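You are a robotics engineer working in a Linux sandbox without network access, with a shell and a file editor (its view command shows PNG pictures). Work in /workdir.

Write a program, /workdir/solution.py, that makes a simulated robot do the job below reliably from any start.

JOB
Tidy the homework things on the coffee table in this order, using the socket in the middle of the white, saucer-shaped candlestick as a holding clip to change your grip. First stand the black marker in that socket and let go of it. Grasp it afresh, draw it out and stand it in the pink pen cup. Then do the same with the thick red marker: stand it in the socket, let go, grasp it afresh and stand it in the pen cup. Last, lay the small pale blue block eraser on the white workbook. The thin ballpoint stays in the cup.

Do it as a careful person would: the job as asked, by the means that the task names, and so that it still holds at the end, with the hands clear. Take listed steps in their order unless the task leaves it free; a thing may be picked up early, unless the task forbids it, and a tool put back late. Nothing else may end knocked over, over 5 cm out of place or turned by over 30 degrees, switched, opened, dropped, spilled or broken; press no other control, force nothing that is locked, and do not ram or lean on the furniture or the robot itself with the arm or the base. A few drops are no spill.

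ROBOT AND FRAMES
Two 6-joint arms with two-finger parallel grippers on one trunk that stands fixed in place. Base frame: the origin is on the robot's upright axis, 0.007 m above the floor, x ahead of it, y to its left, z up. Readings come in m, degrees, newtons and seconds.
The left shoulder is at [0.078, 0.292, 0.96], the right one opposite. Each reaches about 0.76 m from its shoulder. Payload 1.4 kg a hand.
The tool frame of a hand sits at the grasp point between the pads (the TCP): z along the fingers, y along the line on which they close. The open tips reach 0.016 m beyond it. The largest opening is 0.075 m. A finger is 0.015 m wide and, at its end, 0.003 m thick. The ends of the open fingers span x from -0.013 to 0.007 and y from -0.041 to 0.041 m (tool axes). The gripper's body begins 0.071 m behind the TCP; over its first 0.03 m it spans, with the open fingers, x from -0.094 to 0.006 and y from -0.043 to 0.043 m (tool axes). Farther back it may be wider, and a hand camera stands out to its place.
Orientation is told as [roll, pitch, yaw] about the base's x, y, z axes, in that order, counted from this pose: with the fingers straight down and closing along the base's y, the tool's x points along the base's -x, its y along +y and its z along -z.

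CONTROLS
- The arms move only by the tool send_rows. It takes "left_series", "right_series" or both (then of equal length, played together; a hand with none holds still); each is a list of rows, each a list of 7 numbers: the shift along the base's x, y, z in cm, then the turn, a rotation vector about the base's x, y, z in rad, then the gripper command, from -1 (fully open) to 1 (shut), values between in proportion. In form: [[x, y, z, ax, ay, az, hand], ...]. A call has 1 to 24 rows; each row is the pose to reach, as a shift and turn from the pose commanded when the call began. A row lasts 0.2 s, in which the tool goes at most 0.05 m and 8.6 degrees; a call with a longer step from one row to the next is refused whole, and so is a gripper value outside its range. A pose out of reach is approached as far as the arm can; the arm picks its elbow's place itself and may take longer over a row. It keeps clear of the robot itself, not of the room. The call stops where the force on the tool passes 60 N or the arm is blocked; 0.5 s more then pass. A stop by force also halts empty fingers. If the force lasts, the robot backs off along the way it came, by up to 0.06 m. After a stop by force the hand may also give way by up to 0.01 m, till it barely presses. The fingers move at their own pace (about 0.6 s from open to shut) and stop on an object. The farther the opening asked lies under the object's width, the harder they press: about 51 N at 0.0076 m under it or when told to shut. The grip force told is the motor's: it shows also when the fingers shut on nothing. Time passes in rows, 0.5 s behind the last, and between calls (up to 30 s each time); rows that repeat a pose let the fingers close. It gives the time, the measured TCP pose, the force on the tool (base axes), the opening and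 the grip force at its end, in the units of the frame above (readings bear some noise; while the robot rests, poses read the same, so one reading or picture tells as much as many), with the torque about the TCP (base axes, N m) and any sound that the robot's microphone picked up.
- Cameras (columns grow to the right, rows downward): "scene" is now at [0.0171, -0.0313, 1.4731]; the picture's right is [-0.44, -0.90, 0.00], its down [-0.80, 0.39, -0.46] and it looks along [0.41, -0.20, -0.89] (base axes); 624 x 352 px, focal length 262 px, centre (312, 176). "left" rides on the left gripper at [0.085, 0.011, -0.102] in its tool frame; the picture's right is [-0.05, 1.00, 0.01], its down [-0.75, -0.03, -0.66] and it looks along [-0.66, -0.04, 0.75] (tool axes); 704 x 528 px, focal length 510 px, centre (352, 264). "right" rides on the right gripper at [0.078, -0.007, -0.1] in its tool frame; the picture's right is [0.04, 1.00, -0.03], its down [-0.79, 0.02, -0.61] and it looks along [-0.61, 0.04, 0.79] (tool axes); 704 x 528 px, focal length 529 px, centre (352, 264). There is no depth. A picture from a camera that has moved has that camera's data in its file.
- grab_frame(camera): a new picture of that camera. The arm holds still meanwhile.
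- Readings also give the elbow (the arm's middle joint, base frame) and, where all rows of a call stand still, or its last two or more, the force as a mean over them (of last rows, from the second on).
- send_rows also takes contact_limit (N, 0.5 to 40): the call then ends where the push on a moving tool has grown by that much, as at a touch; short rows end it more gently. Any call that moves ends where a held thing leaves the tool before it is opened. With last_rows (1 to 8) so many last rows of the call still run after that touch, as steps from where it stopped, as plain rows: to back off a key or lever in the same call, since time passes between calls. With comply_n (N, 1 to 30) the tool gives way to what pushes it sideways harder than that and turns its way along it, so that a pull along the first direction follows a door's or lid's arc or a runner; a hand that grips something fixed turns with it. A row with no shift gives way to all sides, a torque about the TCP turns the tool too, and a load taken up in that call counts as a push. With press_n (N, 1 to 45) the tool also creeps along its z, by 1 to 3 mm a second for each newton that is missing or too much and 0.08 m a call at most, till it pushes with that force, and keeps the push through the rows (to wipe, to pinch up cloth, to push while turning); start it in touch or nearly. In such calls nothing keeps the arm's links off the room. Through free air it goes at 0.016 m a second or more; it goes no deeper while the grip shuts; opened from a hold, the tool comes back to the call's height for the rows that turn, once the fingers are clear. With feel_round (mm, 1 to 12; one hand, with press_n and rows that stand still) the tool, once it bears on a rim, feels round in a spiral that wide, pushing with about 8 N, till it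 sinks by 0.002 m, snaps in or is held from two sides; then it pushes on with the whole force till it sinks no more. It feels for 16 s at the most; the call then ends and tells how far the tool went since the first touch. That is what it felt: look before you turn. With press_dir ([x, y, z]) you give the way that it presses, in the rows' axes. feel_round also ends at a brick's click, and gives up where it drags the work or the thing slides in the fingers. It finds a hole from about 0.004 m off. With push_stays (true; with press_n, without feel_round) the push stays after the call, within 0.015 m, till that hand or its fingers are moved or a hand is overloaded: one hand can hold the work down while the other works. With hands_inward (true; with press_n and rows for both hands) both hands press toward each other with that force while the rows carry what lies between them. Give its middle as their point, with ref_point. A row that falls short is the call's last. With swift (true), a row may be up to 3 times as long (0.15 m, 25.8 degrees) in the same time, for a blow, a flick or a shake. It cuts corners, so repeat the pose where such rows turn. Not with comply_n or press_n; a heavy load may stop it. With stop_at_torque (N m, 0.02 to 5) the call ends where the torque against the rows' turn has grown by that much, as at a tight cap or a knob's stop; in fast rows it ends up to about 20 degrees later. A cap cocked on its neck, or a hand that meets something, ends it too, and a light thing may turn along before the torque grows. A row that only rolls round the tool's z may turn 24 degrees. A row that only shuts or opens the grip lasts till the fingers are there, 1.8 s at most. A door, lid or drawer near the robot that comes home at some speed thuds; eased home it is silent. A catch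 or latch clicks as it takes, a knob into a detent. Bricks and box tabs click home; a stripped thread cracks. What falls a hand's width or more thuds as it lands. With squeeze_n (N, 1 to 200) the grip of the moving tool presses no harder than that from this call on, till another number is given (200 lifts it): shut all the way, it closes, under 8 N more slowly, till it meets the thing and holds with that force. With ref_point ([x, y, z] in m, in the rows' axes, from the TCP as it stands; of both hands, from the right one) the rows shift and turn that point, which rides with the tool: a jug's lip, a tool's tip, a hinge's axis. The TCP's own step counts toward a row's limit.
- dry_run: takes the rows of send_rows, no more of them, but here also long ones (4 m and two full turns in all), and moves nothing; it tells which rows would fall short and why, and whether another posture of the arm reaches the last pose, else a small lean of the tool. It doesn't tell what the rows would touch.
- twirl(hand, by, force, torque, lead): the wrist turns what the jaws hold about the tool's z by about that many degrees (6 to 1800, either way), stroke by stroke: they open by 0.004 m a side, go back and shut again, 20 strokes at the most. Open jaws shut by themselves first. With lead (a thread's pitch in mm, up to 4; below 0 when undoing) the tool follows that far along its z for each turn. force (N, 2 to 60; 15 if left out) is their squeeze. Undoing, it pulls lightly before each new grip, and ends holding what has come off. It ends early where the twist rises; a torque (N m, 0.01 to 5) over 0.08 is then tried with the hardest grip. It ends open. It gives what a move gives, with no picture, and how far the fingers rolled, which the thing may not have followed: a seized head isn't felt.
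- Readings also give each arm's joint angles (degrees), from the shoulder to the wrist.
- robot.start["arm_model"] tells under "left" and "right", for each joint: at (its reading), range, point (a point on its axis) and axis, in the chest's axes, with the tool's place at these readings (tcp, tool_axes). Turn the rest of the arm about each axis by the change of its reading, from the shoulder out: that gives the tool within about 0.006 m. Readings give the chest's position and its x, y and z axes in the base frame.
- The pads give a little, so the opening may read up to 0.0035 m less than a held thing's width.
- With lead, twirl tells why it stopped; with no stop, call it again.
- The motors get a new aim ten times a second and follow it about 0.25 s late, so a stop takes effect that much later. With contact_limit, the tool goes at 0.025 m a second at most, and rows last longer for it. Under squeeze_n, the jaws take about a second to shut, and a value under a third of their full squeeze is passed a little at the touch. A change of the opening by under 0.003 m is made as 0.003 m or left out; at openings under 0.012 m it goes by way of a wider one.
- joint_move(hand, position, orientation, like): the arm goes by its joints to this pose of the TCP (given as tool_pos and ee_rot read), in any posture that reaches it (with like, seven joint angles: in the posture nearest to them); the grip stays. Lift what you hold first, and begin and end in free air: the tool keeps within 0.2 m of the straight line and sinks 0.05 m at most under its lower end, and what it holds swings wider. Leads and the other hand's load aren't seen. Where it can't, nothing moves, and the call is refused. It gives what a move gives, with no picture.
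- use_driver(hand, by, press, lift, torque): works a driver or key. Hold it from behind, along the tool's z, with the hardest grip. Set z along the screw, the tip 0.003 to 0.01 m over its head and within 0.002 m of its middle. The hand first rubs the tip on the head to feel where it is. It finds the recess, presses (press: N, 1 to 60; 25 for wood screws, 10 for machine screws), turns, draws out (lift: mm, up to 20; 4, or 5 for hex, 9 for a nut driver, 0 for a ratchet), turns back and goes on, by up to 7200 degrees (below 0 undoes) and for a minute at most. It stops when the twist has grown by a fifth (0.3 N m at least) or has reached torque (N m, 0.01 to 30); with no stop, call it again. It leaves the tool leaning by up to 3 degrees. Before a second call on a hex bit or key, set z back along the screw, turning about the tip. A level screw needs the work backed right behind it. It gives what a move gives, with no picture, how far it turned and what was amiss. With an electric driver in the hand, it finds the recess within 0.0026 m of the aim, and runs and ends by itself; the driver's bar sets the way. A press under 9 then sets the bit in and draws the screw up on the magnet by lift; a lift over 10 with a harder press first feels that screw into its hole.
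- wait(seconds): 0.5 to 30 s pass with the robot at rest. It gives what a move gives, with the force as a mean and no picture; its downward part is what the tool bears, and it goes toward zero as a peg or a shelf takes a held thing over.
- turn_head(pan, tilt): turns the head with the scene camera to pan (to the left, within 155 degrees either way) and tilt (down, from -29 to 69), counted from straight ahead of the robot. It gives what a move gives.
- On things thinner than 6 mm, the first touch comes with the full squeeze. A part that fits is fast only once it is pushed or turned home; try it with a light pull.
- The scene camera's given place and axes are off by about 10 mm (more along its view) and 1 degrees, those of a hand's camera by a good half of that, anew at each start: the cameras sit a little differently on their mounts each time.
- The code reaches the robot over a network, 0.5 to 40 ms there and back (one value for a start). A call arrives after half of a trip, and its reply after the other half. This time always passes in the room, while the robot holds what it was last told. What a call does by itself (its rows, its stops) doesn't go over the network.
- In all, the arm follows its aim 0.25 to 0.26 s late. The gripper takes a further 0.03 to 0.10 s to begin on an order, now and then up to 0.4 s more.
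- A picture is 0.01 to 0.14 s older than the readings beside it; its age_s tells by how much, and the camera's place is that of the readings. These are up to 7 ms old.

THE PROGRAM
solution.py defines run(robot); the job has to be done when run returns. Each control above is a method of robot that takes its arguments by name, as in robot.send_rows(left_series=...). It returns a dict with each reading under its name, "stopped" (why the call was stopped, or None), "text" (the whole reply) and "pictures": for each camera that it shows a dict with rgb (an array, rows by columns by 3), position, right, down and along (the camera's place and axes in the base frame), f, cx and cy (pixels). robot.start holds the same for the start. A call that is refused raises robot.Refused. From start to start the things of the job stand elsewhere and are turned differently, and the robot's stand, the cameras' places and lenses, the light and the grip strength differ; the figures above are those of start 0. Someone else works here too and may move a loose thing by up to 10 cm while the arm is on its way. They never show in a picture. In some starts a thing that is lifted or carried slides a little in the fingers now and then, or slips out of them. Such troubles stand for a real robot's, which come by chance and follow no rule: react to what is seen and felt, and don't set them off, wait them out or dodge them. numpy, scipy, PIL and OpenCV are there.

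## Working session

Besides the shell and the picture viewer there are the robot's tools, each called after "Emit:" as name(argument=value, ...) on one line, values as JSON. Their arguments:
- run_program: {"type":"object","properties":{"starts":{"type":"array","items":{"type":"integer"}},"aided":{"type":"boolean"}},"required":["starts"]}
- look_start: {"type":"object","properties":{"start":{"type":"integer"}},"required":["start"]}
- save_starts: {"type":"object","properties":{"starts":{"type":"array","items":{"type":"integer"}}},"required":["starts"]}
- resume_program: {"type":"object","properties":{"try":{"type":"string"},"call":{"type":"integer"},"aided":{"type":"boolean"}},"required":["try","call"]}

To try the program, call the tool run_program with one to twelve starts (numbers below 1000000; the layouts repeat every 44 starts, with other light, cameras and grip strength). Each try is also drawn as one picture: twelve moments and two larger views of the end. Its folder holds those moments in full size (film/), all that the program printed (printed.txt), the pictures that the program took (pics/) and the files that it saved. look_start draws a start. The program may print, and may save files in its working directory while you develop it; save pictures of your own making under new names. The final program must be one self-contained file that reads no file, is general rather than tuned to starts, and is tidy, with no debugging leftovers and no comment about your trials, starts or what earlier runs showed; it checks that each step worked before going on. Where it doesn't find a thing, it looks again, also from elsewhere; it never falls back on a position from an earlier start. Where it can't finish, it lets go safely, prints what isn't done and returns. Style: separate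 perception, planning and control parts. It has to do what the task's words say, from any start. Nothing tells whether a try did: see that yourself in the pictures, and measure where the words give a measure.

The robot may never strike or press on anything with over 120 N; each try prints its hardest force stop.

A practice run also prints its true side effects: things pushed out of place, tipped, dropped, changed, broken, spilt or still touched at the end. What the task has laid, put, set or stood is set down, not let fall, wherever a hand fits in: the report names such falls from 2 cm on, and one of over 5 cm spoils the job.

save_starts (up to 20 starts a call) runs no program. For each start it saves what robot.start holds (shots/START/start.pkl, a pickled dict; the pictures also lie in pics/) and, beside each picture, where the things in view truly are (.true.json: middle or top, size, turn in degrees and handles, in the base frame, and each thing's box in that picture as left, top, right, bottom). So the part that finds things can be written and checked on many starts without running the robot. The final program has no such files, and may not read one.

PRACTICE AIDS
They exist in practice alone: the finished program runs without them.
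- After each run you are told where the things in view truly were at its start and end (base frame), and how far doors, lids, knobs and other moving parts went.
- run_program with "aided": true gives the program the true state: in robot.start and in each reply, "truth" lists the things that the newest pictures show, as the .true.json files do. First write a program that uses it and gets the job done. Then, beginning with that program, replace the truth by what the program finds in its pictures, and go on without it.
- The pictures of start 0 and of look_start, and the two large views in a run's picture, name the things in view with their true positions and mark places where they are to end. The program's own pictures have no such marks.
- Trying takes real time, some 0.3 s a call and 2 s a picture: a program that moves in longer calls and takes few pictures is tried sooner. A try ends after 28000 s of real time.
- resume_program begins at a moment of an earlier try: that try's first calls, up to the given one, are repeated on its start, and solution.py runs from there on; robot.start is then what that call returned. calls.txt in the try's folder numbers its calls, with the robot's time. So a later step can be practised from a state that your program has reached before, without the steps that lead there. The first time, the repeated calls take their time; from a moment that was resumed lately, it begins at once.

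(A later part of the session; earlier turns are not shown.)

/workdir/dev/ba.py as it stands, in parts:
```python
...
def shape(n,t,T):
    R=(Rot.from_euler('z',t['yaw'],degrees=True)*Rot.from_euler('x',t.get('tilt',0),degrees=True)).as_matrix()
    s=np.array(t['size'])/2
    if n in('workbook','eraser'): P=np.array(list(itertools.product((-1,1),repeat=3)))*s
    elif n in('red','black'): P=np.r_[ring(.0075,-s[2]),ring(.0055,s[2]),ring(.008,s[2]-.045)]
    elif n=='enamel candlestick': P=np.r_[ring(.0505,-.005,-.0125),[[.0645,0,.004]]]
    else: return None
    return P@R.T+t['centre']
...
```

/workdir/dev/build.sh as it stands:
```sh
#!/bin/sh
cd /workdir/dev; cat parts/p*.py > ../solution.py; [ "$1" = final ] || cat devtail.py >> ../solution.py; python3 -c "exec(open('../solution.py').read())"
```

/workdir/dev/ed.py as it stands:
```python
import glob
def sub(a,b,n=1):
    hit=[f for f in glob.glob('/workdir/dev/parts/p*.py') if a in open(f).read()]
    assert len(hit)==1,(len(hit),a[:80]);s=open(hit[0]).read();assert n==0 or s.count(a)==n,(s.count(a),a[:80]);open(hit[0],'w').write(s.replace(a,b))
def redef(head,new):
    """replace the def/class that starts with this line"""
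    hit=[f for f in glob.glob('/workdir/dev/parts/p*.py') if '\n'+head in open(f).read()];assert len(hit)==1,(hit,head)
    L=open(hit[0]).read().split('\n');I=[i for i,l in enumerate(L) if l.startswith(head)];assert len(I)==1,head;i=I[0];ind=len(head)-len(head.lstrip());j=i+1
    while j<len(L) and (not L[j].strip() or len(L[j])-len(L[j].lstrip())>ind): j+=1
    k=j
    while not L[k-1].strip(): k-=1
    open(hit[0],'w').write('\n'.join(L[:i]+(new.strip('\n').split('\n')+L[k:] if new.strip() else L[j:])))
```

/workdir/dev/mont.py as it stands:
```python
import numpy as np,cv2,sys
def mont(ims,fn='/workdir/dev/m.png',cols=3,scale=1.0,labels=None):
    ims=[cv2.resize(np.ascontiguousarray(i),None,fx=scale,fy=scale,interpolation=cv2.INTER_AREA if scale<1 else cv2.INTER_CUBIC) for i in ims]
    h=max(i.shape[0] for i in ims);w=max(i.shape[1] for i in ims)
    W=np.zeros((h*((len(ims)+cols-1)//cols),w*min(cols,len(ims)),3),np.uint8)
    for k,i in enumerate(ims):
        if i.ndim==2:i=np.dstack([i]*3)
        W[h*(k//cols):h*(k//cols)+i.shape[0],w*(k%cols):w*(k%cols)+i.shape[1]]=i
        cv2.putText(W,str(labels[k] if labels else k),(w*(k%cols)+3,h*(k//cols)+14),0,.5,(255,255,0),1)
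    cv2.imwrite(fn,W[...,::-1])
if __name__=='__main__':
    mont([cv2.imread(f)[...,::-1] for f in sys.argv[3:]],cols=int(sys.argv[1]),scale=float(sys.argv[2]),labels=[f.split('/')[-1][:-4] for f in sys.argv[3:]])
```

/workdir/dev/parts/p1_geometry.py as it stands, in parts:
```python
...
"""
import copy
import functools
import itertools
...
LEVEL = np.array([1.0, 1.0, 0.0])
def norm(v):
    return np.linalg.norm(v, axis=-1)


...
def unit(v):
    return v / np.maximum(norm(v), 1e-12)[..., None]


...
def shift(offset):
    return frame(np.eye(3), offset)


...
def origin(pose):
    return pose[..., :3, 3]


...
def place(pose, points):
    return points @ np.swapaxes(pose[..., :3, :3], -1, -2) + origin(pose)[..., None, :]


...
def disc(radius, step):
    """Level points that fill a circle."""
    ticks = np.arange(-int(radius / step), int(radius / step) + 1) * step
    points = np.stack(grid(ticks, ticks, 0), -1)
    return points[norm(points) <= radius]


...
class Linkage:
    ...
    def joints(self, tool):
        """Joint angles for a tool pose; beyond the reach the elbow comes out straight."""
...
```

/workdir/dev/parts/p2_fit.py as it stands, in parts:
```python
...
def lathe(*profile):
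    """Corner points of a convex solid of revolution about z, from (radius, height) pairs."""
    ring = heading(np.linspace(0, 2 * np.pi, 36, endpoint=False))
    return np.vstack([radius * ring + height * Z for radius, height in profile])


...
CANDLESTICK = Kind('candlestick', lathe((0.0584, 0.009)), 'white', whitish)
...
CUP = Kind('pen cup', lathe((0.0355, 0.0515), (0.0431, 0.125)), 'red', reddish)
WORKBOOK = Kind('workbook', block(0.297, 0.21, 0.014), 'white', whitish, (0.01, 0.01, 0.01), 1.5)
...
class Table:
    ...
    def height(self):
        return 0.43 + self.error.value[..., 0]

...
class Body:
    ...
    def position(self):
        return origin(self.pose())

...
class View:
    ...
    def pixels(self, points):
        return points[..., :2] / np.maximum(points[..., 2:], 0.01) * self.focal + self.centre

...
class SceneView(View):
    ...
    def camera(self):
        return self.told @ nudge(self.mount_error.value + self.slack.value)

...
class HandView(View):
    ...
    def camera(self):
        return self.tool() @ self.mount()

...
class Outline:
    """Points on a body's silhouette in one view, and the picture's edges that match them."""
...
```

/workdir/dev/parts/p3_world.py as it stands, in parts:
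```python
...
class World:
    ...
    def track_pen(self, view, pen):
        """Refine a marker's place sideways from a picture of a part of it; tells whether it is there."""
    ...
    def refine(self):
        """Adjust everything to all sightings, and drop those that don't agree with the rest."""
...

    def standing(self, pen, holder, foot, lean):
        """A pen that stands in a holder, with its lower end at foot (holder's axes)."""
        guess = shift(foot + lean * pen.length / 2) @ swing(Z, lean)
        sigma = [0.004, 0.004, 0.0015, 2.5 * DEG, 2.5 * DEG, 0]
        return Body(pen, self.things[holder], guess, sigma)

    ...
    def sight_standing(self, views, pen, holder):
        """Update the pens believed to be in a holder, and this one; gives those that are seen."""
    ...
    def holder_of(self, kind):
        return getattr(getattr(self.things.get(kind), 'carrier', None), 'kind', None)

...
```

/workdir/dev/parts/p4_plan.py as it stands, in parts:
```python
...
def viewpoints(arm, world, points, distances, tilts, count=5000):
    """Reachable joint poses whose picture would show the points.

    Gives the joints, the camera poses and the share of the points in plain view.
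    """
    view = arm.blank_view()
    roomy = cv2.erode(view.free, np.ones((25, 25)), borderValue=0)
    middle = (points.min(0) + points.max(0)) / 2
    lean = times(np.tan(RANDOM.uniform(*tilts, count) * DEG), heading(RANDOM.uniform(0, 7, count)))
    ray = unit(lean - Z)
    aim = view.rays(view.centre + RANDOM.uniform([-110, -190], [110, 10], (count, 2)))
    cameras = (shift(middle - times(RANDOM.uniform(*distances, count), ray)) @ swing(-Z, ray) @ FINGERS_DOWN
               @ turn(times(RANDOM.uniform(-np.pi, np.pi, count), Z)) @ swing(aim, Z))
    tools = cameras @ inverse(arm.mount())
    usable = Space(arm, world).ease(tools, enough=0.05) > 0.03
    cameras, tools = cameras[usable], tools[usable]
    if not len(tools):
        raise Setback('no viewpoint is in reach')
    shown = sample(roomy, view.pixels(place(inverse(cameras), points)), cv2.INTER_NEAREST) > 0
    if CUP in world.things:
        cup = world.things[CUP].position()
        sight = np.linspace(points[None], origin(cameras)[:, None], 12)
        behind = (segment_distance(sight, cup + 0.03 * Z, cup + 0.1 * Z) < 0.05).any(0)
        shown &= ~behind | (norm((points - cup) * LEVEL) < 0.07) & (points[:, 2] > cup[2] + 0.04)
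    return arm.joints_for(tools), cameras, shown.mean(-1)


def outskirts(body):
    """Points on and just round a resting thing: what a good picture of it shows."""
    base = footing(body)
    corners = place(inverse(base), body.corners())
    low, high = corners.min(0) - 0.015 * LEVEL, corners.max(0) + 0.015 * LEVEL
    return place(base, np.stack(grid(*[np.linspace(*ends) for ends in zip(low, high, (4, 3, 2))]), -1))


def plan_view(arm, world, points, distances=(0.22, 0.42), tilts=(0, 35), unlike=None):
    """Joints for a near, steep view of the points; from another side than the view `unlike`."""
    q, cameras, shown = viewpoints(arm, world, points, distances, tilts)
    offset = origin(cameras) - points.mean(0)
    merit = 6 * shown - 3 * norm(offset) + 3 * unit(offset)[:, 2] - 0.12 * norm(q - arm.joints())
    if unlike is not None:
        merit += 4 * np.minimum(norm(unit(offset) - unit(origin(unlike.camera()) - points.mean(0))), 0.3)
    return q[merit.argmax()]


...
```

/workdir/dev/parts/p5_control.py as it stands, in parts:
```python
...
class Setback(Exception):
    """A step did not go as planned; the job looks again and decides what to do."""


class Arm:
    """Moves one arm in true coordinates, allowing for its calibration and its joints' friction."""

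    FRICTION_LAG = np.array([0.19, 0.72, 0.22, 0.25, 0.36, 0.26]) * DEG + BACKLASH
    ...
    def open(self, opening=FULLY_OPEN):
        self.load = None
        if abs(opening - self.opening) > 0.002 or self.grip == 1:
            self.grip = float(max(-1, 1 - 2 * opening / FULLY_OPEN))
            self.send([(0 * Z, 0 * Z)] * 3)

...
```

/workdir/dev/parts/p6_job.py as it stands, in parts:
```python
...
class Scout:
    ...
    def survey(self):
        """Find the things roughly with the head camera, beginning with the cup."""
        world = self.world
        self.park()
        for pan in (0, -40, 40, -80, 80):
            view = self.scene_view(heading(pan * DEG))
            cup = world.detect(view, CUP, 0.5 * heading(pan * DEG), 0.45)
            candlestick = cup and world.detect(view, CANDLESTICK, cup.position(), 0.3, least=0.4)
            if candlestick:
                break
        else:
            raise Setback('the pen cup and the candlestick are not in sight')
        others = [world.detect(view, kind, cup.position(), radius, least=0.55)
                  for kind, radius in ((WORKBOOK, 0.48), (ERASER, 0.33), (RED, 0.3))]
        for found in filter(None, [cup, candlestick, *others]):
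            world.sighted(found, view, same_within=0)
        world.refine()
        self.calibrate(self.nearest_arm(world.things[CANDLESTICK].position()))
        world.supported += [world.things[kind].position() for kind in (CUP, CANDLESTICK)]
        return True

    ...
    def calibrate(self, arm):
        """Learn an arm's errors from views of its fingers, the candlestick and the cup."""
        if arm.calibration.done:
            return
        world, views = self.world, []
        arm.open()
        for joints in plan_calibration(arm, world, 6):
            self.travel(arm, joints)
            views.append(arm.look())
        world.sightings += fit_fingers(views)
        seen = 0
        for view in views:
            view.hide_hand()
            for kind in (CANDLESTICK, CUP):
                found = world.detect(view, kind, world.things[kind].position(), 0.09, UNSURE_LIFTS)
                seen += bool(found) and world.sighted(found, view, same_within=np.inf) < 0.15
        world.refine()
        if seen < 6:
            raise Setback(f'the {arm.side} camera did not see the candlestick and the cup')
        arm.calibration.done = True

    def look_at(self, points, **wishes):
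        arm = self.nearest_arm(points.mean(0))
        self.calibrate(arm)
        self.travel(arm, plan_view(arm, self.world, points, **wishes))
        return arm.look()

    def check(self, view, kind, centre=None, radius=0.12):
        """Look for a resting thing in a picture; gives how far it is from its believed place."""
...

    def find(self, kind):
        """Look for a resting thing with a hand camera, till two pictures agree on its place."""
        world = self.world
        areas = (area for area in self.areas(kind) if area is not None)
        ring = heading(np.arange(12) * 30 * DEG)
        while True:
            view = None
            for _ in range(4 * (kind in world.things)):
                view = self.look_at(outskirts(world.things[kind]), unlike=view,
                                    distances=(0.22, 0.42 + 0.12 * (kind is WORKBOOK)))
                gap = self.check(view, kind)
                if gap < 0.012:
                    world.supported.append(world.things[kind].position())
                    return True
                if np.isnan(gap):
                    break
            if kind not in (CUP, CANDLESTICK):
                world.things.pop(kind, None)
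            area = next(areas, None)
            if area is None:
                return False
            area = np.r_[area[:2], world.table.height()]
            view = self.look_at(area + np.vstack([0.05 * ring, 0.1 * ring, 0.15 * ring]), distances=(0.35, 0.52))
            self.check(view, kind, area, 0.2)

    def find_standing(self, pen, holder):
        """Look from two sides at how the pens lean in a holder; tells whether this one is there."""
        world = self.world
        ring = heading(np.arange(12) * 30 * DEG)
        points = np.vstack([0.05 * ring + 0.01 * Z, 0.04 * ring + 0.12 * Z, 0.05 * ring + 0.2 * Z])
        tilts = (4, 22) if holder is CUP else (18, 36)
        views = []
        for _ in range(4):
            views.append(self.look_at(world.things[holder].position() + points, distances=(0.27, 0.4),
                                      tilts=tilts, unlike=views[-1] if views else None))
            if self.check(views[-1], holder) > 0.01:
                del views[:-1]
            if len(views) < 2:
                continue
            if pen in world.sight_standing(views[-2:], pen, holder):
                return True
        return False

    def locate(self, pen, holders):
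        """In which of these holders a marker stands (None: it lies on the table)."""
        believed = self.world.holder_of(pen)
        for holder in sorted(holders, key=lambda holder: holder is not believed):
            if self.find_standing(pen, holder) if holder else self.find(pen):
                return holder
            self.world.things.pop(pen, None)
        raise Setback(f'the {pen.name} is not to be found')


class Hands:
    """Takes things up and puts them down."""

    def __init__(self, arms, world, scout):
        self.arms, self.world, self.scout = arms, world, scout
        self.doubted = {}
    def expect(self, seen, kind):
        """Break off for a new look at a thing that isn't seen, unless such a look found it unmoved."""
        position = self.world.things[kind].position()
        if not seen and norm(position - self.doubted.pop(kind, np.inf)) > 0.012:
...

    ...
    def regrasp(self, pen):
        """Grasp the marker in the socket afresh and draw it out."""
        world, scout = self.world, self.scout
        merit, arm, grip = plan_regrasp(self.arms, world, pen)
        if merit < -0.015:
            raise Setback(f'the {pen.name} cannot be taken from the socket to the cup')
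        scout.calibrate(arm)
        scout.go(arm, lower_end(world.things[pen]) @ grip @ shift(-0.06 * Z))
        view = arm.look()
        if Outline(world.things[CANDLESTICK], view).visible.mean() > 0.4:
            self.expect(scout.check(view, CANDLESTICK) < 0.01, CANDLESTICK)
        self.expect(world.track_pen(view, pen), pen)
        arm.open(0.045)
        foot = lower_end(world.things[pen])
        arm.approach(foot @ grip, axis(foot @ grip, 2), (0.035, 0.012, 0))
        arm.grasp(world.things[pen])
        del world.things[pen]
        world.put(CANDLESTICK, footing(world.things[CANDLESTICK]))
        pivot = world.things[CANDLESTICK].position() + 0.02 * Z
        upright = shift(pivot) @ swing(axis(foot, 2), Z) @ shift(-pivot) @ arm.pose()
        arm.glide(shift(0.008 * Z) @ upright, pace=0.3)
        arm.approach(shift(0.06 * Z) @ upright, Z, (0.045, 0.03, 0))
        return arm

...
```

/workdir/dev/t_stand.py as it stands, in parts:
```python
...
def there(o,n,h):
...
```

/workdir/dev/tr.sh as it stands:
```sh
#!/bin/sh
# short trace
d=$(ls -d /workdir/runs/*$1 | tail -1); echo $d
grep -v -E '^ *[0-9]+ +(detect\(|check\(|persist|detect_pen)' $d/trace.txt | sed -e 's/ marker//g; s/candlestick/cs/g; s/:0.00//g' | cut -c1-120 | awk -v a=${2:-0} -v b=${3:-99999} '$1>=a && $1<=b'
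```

```bash
cd /workdir/dev && cat t_stand.py lib.py w.py v.py truth.py; ls data; ls /workdir/runs | tail -20; df -h /workdir | tail -1
```

```text
from lib import *
import re
def cases(pat):
  for f in sorted(glob.glob(f'data/{pat}.pkl')):
    run=f[5:-4];D={o['i']:o for o in data(run)};I=sorted(D);seen=set()
    for l in open(f'/workdir/runs/{run}/trace.txt'):
        m=re.match(r' *(\d+) +detect_standing\(.*(pen cup|candlestick)',l)
        if m and m[1] not in seen and int(m[1]) in D:
            seen.add(m[1]);b=int(m[1]);yield run,D[I[I.index(b)-1]],D[b],CUP if m[2][0]=='p' else CANDLESTICK
def there(o,n,h):
    t=o['T'].get(n);return bool(t) and t.get('tilt',90)<50 and norm((tpos(o['T'],n)-tpos(o['T'],'pen cup' if h is CUP else 'white candlestick_top'))*LEVEL)<.045
if __name__=='__main__':
  ims=[];lab=[]
  for run,a,b,h in cases(sys.argv[1]):
    V=[Plain(a),Plain(b)];W=world_of(b);B=[];s=f'{run[9:]:3s}{b["i"]:4d} {h.name[:3]}'
    for n in ['black','red']+['ballpoint pen']*(h is CUP):
        k=KN[n];f=W.detect_standing(V,k,h,least=0);t=there(b,n,h)
        s+=f' | {n[:3]} {"YES" if t else "no "} {f.score if f else 0:.2f}'
        if f and (t or f.score>.42): B.append(f)
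        if f and t:
            W.things[k]=f;e=pen_ends(f.local(),k);s+=' r %.0f %.0f z %.0f'%(norm(e[0,:2])*1e3,norm((e[0]+(e[1]-e[0])*((.125 if h is CUP else .033)-e[0,2])/(e[1]-e[0])[2])[:2])*1e3,e[0,2]*1e3)
            if h is CUP: [v.hide(Outline(f,v).pixels,2) for v in V]
    if B: print(s,flush=True)
    if h is CUP and len(B)>1:
      for v in V:
        u=np.clip(v.project(W.things[h].position()[None]+.12*Z)[0].astype(int),140,1000);ims.append(draw(v,B)[u[1]-140:u[1]+140,u[0]-140:u[0]+140]);lab.append(s[:11])
  mont(ims[:24],cols=6,labels=lab)
import pickle,glob,time,sys,os,truth as tr
from mont import mont
for _f in sorted(glob.glob('/workdir/dev/parts/p*.py')): exec(compile(open(_f).read(),_f,'exec'))
np.set_printoptions(precision=1,suppress=True,linewidth=220)
def told(st,c): return frame(Rotation.from_euler('xyz',st[c+'_ee_rot'],degrees=True).as_matrix()@np.diag([-1.,1,-1]),st[c+'_tool_pos'])
KN={'black':BLACK,'red':RED,'eraser':ERASER,'workbook':WORKBOOK,'pen cup':CUP,'white candlestick_top':CANDLESTICK,'ballpoint pen':BALLPOINT}
def tpos(T,n): return np.array(T[n].get('centre') or T[n]['top'])
def draw(view,bodies,k=1,gamma=.7):
    im=np.clip((view.rgb/255.)**gamma*255,0,255).astype(np.uint8);im[view.free==0]//=2
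    im=cv2.resize(im,None,fx=k,fy=k,interpolation=cv2.INTER_CUBIC)
    for b in bodies:
        if b is None: continue
        for u in (b if isinstance(b,Outline) else Outline(b,view)).pixels:
            x,y=((u+.5)*k).astype(int)
            if 0<=x<im.shape[1] and 0<=y<im.shape[0]: im[y:y+2,x:x+2]=(0,255,0)
    return im
class Plain(HandView):
    def __init__(s,o):
        C=o['cam'];View.__init__(s,dict(rgb=np.ascontiguousarray(cv2.imread(o['file'])[...,::-1]),f=o['f'],cx=352,cy=264,right=C[:3,0],down=C[:3,1],along=C[:3,2],position=C[:3,3]));s.o=o;s.opening=o['opening'];s.hide_hand()
    def tool(s): return s.o['tool']
    def mount(s): return inverse(s.o['tool'])@s.o['cam']
    def unknowns(s): return []
def data(pat='*'):
    for f in sorted(glob.glob(f'/workdir/dev/data/{pat}.pkl')):
        for o in pickle.load(open(f,'rb')): yield o
def world_of(o):
    W=World();W.table.error.value[0]=o['h']-.43
    for k in KN.values():
        if k.name in o['things']:
            P,rest=o['things'][k.name];b=W.resting(k,0*Z,0,.001);b.guess=shift(-o['h']*Z)@P
            if rest: W.things[k]=b
    return W
def strip(v,P,k=3,w=14,l=125):
    a=P[:3,2];c=P[:3,3];s=unit(np.cross(a,c-v.camera()[:3,3]))
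    pts=c+np.arange(-l,l,1/k)[None,:,None]/1000*a+np.arange(-w,w,1/k)[:,None,None]/1000*s
    im=sample(v.rgb,v.project(pts),cv2.INTER_CUBIC);return ((im/255.)**.6*255).astype(np.uint8)
def offset(o): return (o['things']['candlestick'][0][:3,3]-tpos(o['T'],'white candlestick_top'))*LEVEL
if os.path.exists('/workdir/dev/m.png'): os.remove('/workdir/dev/m.png')
"""w.py scale run:i,i ... : whole views with beliefs"""
from lib import *
ims=[];lab=[];sc=float(sys.argv[1]);K={k.name:k for k in KN.values()}
for a in sys.argv[2:]:
    r,I=a.split(':');D={o['i']:o for o in data(r.replace('_','_start'))}
    for i in (I.split(',') if '-' not in I else [i for i in D if int(I.split('-')[0])<=i<=int(I.split('-')[1])]):
        o=D[int(i)];v=Plain(o);t=Table();t.error.value[0]=-.43;ERASER.size.value=o.get('esize',np.zeros(3))
        B=[Body(K[n],t,P,[0]*6) for n,(P,_) in o['things'].items()]+([Held(K[o['load'][0]],o['load'][1])] if o['load'] else [])
        im=np.clip((v.rgb/255.)**.7*255,0,255).astype(np.uint8)
        for b in B:
            for u in Outline(b,v).pixels[::3]: cv2.circle(im,tuple(np.clip(u,-99,9999).round().astype(int).tolist()),1,(0,255,0),-1)
            if isinstance(b.kind,Pen): cv2.circle(im,tuple(np.clip(v.pixels(b.in_camera(v,np.array([.55*b.kind.length*Z])))[0],-99,9999).astype(int).tolist()),4,(255,255,0),-1)
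        ims.append(im[:470]);lab.append(f'{r} {i}')
mont(ims,cols=int(1770//(704*sc)),labels=lab,scale=sc)
"""v.py kind half run:i,i ..."""
from lib import *
ims=[];lab=[];w=int(sys.argv[2])
for a in sys.argv[3:]:
    r,I=a.split(':');D={o['i']:o for o in data(r.replace('_','_start'))}
    for i in I.split(','):
        o=D[int(i)];v=Plain(o);W=world_of(o);u=v.project(W.things[CUP if sys.argv[1]=='cup' else CANDLESTICK].position()[None]+.12*Z)[0].astype(int);u=np.clip(u,w,[704-w,528-w])
        ims.append(draw(v,[W.things[CUP],W.things[CANDLESTICK]],gamma=.8)[u[1]-w:u[1]+w,u[0]-w:u[0]+w]);lab.append(f'{r} {i}')
mont(ims,cols=1700//(2*w),labels=lab)
import json,os,pickle,numpy as np
def parse(L,T=None):
    T={} if T is None else T
    for t in L:
        n=t['name']
        if n=='marker': n='black' if t['size'][2]>0.2 else 'red'
        if 'top' in t: n+='_top'
        T[n]=t
    return T
def truth(s):
    T={}
    for c in ('scene','left','right'):
        parse(json.load(open(f'/workdir/shots/{s}/pics/000_{c}.true.json'))['things'],T)
    return T
def start(s): return pickle.load(open(f'/workdir/shots/{s}/start.pkl','rb'))
010_start23.pkl
011_start0.pkl
011_start16.pkl
011_start4.pkl
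012_start0.pkl
012_start16.pkl
012_start2.pkl
012_start23.pkl
012_start4.pkl
012_start5.pkl
013_start0.pkl
013_start16.pkl
013_start2.pkl
013_start4.pkl
006_start23
007_start0
008_start0
009_start4
010_start16
010_start23
010_start4
011_start0
011_start16
011_start4
012_start0
012_start16
012_start2
012_start23
012_start4
012_start5
013_start0
013_start16
013_start2
013_start4
/dev/vda        252G  3.0G   79G   4% /
```

```bash
cd /workdir/dev && export OMP_NUM_THREADS=1 && cat > e11.py <<'EOF'
from ed import *
redef('def sample(', '''
def sample(image, pixels, mode=cv2.INTER_LINEAR):
    count = pixels.size // 2
    where = np.zeros((count // 256 + 1, 256, 2), np.float32)
    where.reshape(-1, 2)[:count] = np.clip(pixels, -9999, 9999).reshape(-1, 2)
    values = cv2.remap(image, where, None, mode).reshape((-1,) + image.shape[2:])
    return values[:count].reshape(pixels.shape[:-1] + image.shape[2:])
''')
EOF
python3 e11.py; time python3 t_stand.py '013*'
```

```text
0    44 pen | bla no  0.26 | red no  0.43 | bal YES 0.75 r 13 35 z 4
0    97 can | bla YES 0.60 r 2 2 z 5 | red no  0.00
0   138 pen | bla YES 0.37 r 16 34 z 4 | red no  0.41 | bal YES 0.61 r 10 36 z 4
0   140 pen | bla YES 0.47 r 18 32 z 4 | red no  0.41 | bal YES 0.52 r 11 37 z 4
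0   142 pen | bla YES 0.72 r 8 33 z 4 | red no  0.46 | bal YES 0.66 r 11 36 z 4
0   191 can | bla no  0.57 | red YES 0.68 r 5 4 z 3
0   234 pen | bla YES 0.68 r 9 32 z 4 | red YES 0.72 r 13 12 z 4 | bal YES 0.55 r 12 35 z 6
0   236 pen | bla YES 0.70 r 10 33 z 5 | red YES 0.74 r 14 12 z 4 | bal YES 0.53 r 10 35 z 6
0   238 pen | bla YES 0.65 r 8 32 z 3 | red YES 0.74 r 14 12 z 4 | bal YES 0.65 r 10 35 z 3
0   302 pen | bla YES 0.64 r 9 33 z 4 | red YES 0.76 r 12 11 z 6 | bal YES 0.52 r 13 36 z 4
0   304 pen | bla YES 0.70 r 9 33 z 4 | red YES 0.72 r 13 11 z 4 | bal YES 0.68 r 11 37 z 4
16   44 pen | bla no  0.28 | red no  0.33 | bal YES 0.76 r 13 36 z 4
16   94 can | bla YES 0.59 r 3 3 z 4 | red no  0.00
16  137 pen | bla YES 0.62 r 10 33 z 0 | red no  0.35 | bal YES 0.57 r 12 35 z 4
16  217 can | bla no  0.42 | red YES 0.78 r 2 1 z 5
16  261 pen | bla YES 0.60 r 7 35 z 4 | red YES 0.77 r 13 17 z -0 | bal YES 0.48 r 14 38 z 2
16  263 pen | bla YES 0.61 r 9 33 z 4 | red YES 0.74 r 12 16 z 4 | bal YES 0.48 r 7 36 z 5
16  265 pen | bla YES 0.71 r 11 32 z 5 | red YES 0.77 r 11 16 z 4 | bal YES 0.56 r 5 38 z 4
16  348 pen | bla YES 0.73 r 10 33 z 5 | red YES 0.69 r 12 16 z 3 | bal YES 0.58 r 15 36 z 4
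16  350 pen | bla YES 0.70 r 11 33 z 4 | red YES 0.72 r 11 16 z 7 | bal YES 0.54 r 16 35 z 2
16  352 pen | bla YES 0.64 r 12 29 z 4 | red YES 0.68 r 11 16 z 3 | bal YES 0.45 r 11 37 z 4
16  391 pen | bla YES 0.67 r 10 32 z 4 | red YES 0.70 r 13 16 z 3 | bal YES 0.62 r 7 37 z 3
16  393 pen | bla YES 0.69 r 11 32 z 4 | red YES 0.70 r 13 17 z 4 | bal YES 0.56 r 15 36 z 4
16  395 pen | bla YES 0.65 r 8 33 z 5 | red YES 0.63 r 12 17 z 4 | bal YES 0.51 r 13 36 z 4
16  436 pen | bla YES 0.69 r 10 32 z 5 | red YES 0.74 r 11 16 z 4 | bal YES 0.51 r 11 36 z 3
16  438 pen | bla YES 0.70 r 11 32 z 4 | red YES 0.73 r 12 16 z 4 | bal YES 0.49 r 12 36 z 3
16  440 pen | bla YES 0.67 r 10 32 z 3 | red YES 0.74 r 12 16 z 3 | bal YES 0.48 r 15 35 z 5
16  486 pen | bla YES 0.70 r 9 32 z 5 | red YES 0.68 r 11 16 z 4 | bal YES 0.48 r 14 35 z 2
16  488 pen | bla YES 0.72 r 13 34 z 4 | red YES 0.69 r 10 16 z 3 | bal YES 0.50 r 14 37 z 4
16  490 pen | bla YES 0.72 r 10 32 z 5 | red YES 0.74 r 10 16 z 3 | bal YES 0.52 r 12 35 z 4
16  530 pen | bla YES 0.67 r 13 34 z 4 | red YES 0.70 r 12 16 z 4 | bal YES 0.50 r 17 35 z 2
16  532 pen | bla YES 0.71 r 10 32 z 3 | red YES 0.73 r 12 16 z 4 | bal YES 0.41 r 14 35 z 4
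16  534 pen | bla YES 0.61 r 9 31 z 4 | red YES 0.72 r 12 16 z 4 | bal YES 0.46 r 16 42 z 6
16  573 pen | bla YES 0.71 r 10 33 z 3 | red YES 0.72 r 12 16 z 5 | bal YES 0.52 r 7 36 z 3
16  575 pen | bla YES 0.69 r 11 33 z 4 | red YES 0.71 r 12 17 z 3 | bal YES 0.60 r 5 36 z 4
16  578 pen | bla YES 0.67 r 8 32 z 4 | red YES 0.69 r 12 16 z 4 | bal YES 0.55 r 11 34 z 4
2    45 pen | bla no  0.31 | red no  0.34 | bal YES 0.69 r 12 38 z 2
2   162 can | bla YES 0.57 r 4 4 z 5 | red no  0.00
2   207 pen | bla YES 0.71 r 14 14 z 2 | red no  0.39 | bal YES 0.63 r 11 37 z 4
2   209 pen | bla YES 0.72 r 14 14 z 4 | red no  0.42 | bal YES 0.61 r 13 37 z 3
2   211 pen | bla YES 0.72 r 14 14 z 2 | red no  0.39 | bal YES 0.62 r 14 34 z 4
2   282 pen | bla YES 0.72 r 14 14 z 3 | red no  0.36 | bal YES 0.76 r 12 36 z 4
2   285 pen | bla YES 0.71 r 15 14 z 3 | red no  0.39 | bal YES 0.70 r 11 36 z 6
2   287 pen | bla YES 0.70 r 14 13 z 4 | red no  0.44 | bal YES 0.69 r 10 36 z 4
4    45 pen | bla no  0.35 | red no  0.41 | bal YES 0.79 r 14 35 z 5
4    98 can | bla YES 0.51 r 3 3 z 4 | red no  0.00
4   100 can | bla YES 0.55 r 3 3 z 3 | red no  0.00
4   106 can | bla YES 0.53 r 3 3 z 4 | red no  0.00
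4   108 can | bla YES 0.52 r 2 2 z 4 | red no  0.00
4   110 can | bla YES 0.45 r 4 4 z 5 | red no  0.00
4   114 pen | bla no  0.41 | red no  0.43 | bal YES 0.66 r 14 35 z 5
4   116 pen | bla no  0.36 | red no  0.36 | bal YES 0.73 r 14 36 z 4
4   118 pen | bla no  0.37 | red no  0.38 | bal YES 0.73 r 12 36 z 4
4   179 can | bla YES 0.59 r 4 4 z 3 | red no  0.00
4   222 pen | bla YES 0.70 r 8 9 z 4 | red no  0.43 | bal YES 0.49 r 14 36 z 3
4   224 pen | bla YES 0.71 r 10 10 z 3 | red no  0.28 | bal YES 0.55 r 13 36 z 2
4   226 pen | bla YES 0.71 r 10 10 z 3 | red no  0.36 | bal YES 0.66 r 13 36 z 2
real	2m27.641s
user	2m24.301s
sys	0m5.118s
```

```bash
cd /workdir/dev && export OMP_NUM_THREADS=1 && for s in 0 2 4 16; do echo "== $s"; grep -E 'touch_down|!!' /workdir/runs/013_start$s/trace.txt | grep -v -E 'advance|locate' | cut -c1-110 | head -16; done; ./tr.sh 013_start0 300 420 | head -50
```

```text
== 0
 57   touch_down(left) -> -0.0030
 74    touch_down(left 0.0120 [-0. -0. -1.]) -> inf
 81    touch_down(left 0.0200 [-0. -0. -1.]) -> 0.0081
112    touch_down(left 0.0250 [ 0.03 -0.05 -1.  ]) -> -0.0030
153   touch_down(left) -> -0.0053
169    touch_down(left 0.0120 [-0. -0. -1.]) -> inf
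176    touch_down(left 0.0200 [-0. -0. -1.]) -> 0.0055
207    touch_down(left 0.0250 [ 0.02  0.05 -1.  ]) -> -0.0001
329   touch_down(right) -> inf
337    touch_down(right) -> -0.0002
== 2
 45 persist() !! no viewpoint is in reach
 55   touch_down(right) -> -0.0017
 64   touch_down(right) -> 0.0002
 94   touch_down(right) -> -0.0011
103   touch_down(right) -> -0.0004
125   touch_down(left) -> -0.0036
141    touch_down(left 0.0120 [-0. -0. -1.]) -> inf
149    touch_down(left 0.0200 [-0. -0. -1.]) -> -0.0013
180    touch_down(right 0.0250 [-0.03  0.05 -1.  ]) -> 0.0001
287    find(black marker) !! no viewpoint is in reach
289    find(black marker) !! no viewpoint is in reach
289    find(black marker) !! no viewpoint is in reach
289    find(black marker) !! no viewpoint is in reach
== 4
 45 persist() !! the fingers did not shut on the black marker
 59   touch_down(left) -> -0.0017
 76    touch_down(left 0.0120 [-0. -0. -1.]) -> inf
 84    touch_down(left 0.0200 [-0. -0. -1.]) -> 0.0034
195    touch_down(left 0.0250 [ 0.02 -0.05 -1.  ]) -> 0.0008
264   touch_down(right) -> -0.0017
269   grasp(right black marker:0.47) !! the fingers did not shut on the black marker
281   touch_down(right) -> -0.0043
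285   grasp(right black marker:0.28) !! the fingers did not shut on the black marker
297   touch_down(right) -> -0.0015
302   grasp(right black marker:0.32) !! the fingers did not shut on the black marker
318   touch_down(right) -> -0.0004
323   grasp(right black marker:0.25) !! the fingers did not shut on the black marker
== 16
 57   touch_down(left) -> -0.0039
 74    touch_down(left 0.0120 [-0.   -0.05 -1.  ]) -> inf
 81    touch_down(left 0.0200 [-0.   -0.05 -1.  ]) -> -0.0013
110    touch_down(left 0.0250 [-0.03 -0.05 -1.  ]) -> -0.0004
137 persist() !! the red marker is not to be found
147   touch_down(right) -> -0.0010
156   touch_down(right) -> 0.0013
179   touch_down(left) -> 0.0002
196    touch_down(left 0.0120 [-0. -0. -1.]) -> inf
204    touch_down(left 0.0200 [-0. -0. -1.]) -> -0.0013
233    touch_down(left 0.0250 [ 0.03  0.05 -1.  ]) -> -0.0006
/workdir/runs/013_start0
302     detect_standing(black pen cup) -> black:0.64
302     detect_standing(red pen cup) -> None
302     detect_standing(ballpoint pen cup) -> ballpoint:0.62
304     detect_standing(black pen cup) -> black:0.70
304     detect_standing(red pen cup) -> red:0.54
304     detect_standing(ballpoint pen cup) -> ballpoint:0.53
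304  advance_eraser() !! the eraser is not seen where it was
304   find(workbook) -> True
308   find(eraser) -> True
311   plan_pick(eraser) -> 0.0074 right
315  advance_eraser() -> False
315   find(workbook) -> True
318   find(eraser) -> True
321   plan_pick(eraser) -> 0.0074 right
329   touch_down(right) -> inf
332   grasp(right eraser)
334   deliver(right)
337    touch_down(right) -> -0.0002
349  advance_eraser() -> True
349   find(workbook) -> True
351   find(eraser) -> True
```

```bash
cd /workdir/dev && export OMP_NUM_THREADS=1 && cat > e12.py <<'EOF'
from ed import *
sub('import copy\n','import contextlib\nimport copy\n')
sub('''    """A step did not go as planned; the job looks again and decides what to do."""
''','''    """A step did not go as planned; the job looks again and decides what to do."""


class OutOfSight(Setback):
    """A place cannot be looked at."""
''')
sub("raise Setback('no viewpoint is in reach')","raise OutOfSight('no viewpoint is in reach')")
redef('def plan_view(', '''
def plan_view(arm, world, points, distances=(0.22, 0.42), tilts=(0, 35), unlike=()):
    """Joints for a near, steep view of the points, from another side than the views `unlike`."""
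    q, cameras, shown = viewpoints(arm, world, points, distances, tilts)
    offset = origin(cameras) - points.mean(0)
    merit = 6 * shown - 3 * norm(offset) + 3 * unit(offset)[:, 2] - 0.12 * norm(q - arm.joints())
    novelty = 0.35
    for view in unlike:
        novelty = np.minimum(novelty, norm(unit(offset) - unit(origin(view.camera()) - points.mean(0))))
    return q[(merit + 4 * novelty).argmax()]
''')
redef('    def find(self', '''
    def search(self, kind, area):
        """Look over a part of the table for a resting thing."""
        area = np.r_[area[:2], self.world.table.height()]
        self.check(self.look_at(area + disc(0.15, 0.045), distances=(0.35, 0.52)), kind, area, 0.2)

    def confirm(self, kind):
        """Look at a thing where it is believed to be, till two pictures agree on its place."""
        views, gap = [], np.inf
        while gap >= 0.012 and len(views) < 4:
            views.append(self.look_at(outskirts(self.world.things[kind]), unlike=views[-1:],
                                      distances=(0.22, 0.42 + 0.12 * (kind is WORKBOOK))))
            gap = self.check(views[-1], kind)
        return gap < 0.012

    def find(self, kind):
        """Look for a resting thing where it is believed to be, then elsewhere."""
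        world = self.world
        areas, area = (area for area in self.areas(kind) if area is not None), None
        while True:
            with contextlib.suppress(OutOfSight):
                if area is not None:
                    self.search(kind, area)
                if kind in world.things and self.confirm(kind):
                    world.supported.append(world.things[kind].position())
                    return True
            if kind not in (CUP, CANDLESTICK):
                world.things.pop(kind, None)
            area = next(areas, None)
            if area is None:
                return False
''')
redef('    def find_standing(', '''
    def find_standing(self, pen, holder):
        """Look from several sides at how the pens lean in a holder; tells whether this one is there."""
        world = self.world
        points = lathe((0.05, 0.01), (0.04, 0.12), (0.05, 0.2))[::3]
        tilts = (6, 26) if holder is CUP else (24, 45)
        views = []
        for _ in range(4):
            views.append(self.look_at(world.things[holder].position() + points, distances=(0.27, 0.4),
                                      tilts=tilts, unlike=views))
            if self.check(views[-1], holder) > 0.01:
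                del views[:-1]
            if len(views) > 1 and pen in world.sight_standing(views, pen, holder):
                return True
        return False
''')
redef('    def locate(', '''
    def locate(self, pen, holders):
        """In which of these holders a marker stands (None: it lies on the table)."""
        world = self.world
        believed, known = world.holder_of(pen), world.things.get(pen)
        for holder in sorted(holders, key=lambda holder: holder is not believed):
            if self.find_standing(pen, holder) if holder else self.find(pen):
                return holder
            world.things.pop(pen, None)
        if believed is not CUP:
            raise Setback(f'the {pen.name} is not to be found')
        print(f'The {pen.name} was let go in the cup and is nowhere else, but is not plainly seen there.')
        known.carrier, world.things[pen] = world.things[CUP], known
        return CUP
''')
sub('''        world.refine()
        if seen < 6:''','''        world.refine()
        world.shift_pens(world.things[CANDLESTICK].position() - before)
        if seen < 6:''')
sub('''        world, views = self.world, []
        arm.open()
''','''        world, views = self.world, []
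        before = world.things[CANDLESTICK].position()
        arm.open()
''')
sub('''    def standing(self, pen, holder, foot, lean):''','''    def shift_pens(self, offset):
        """Lying pens have no part in the adjustment; this lets them follow what it has shifted."""
        for kind, body in self.things.items():
            if isinstance(kind, Pen) and body.carrier is self.table:
                body.guess = shift(offset * LEVEL) @ body.guess

    def standing(self, pen, holder, foot, lean):''')
sub('''        if Outline(world.things[CANDLESTICK], view).visible.mean() > 0.4:
            self.expect(scout.check(view, CANDLESTICK) < 0.01, CANDLESTICK)
        self.expect(world.track_pen(view, pen), pen)
''','''        holder_shows = Outline(world.things[CANDLESTICK], view).visible.mean() > 0.4
        if holder_shows:
            self.expect(scout.check(view, CANDLESTICK) < 0.01, CANDLESTICK)
        self.expect(world.track_pen(view, pen) or holder_shows, pen)
''')
EOF
python3 e12.py; python3 w.py .6 013_0:309-324
```

```text
(no output)
```

View /workdir/dev/m.png

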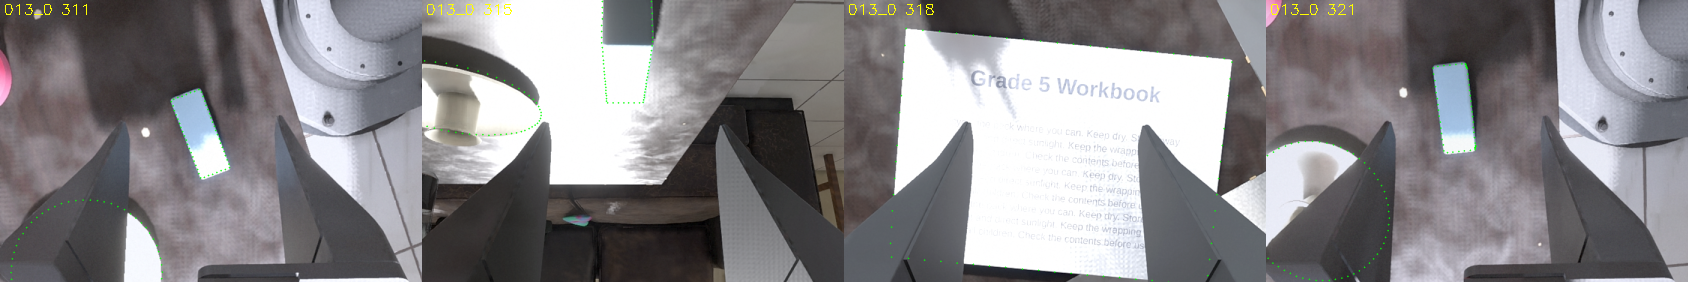

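```bash
cd /workdir/dev && ./build.sh
```

```text
(no output)
```

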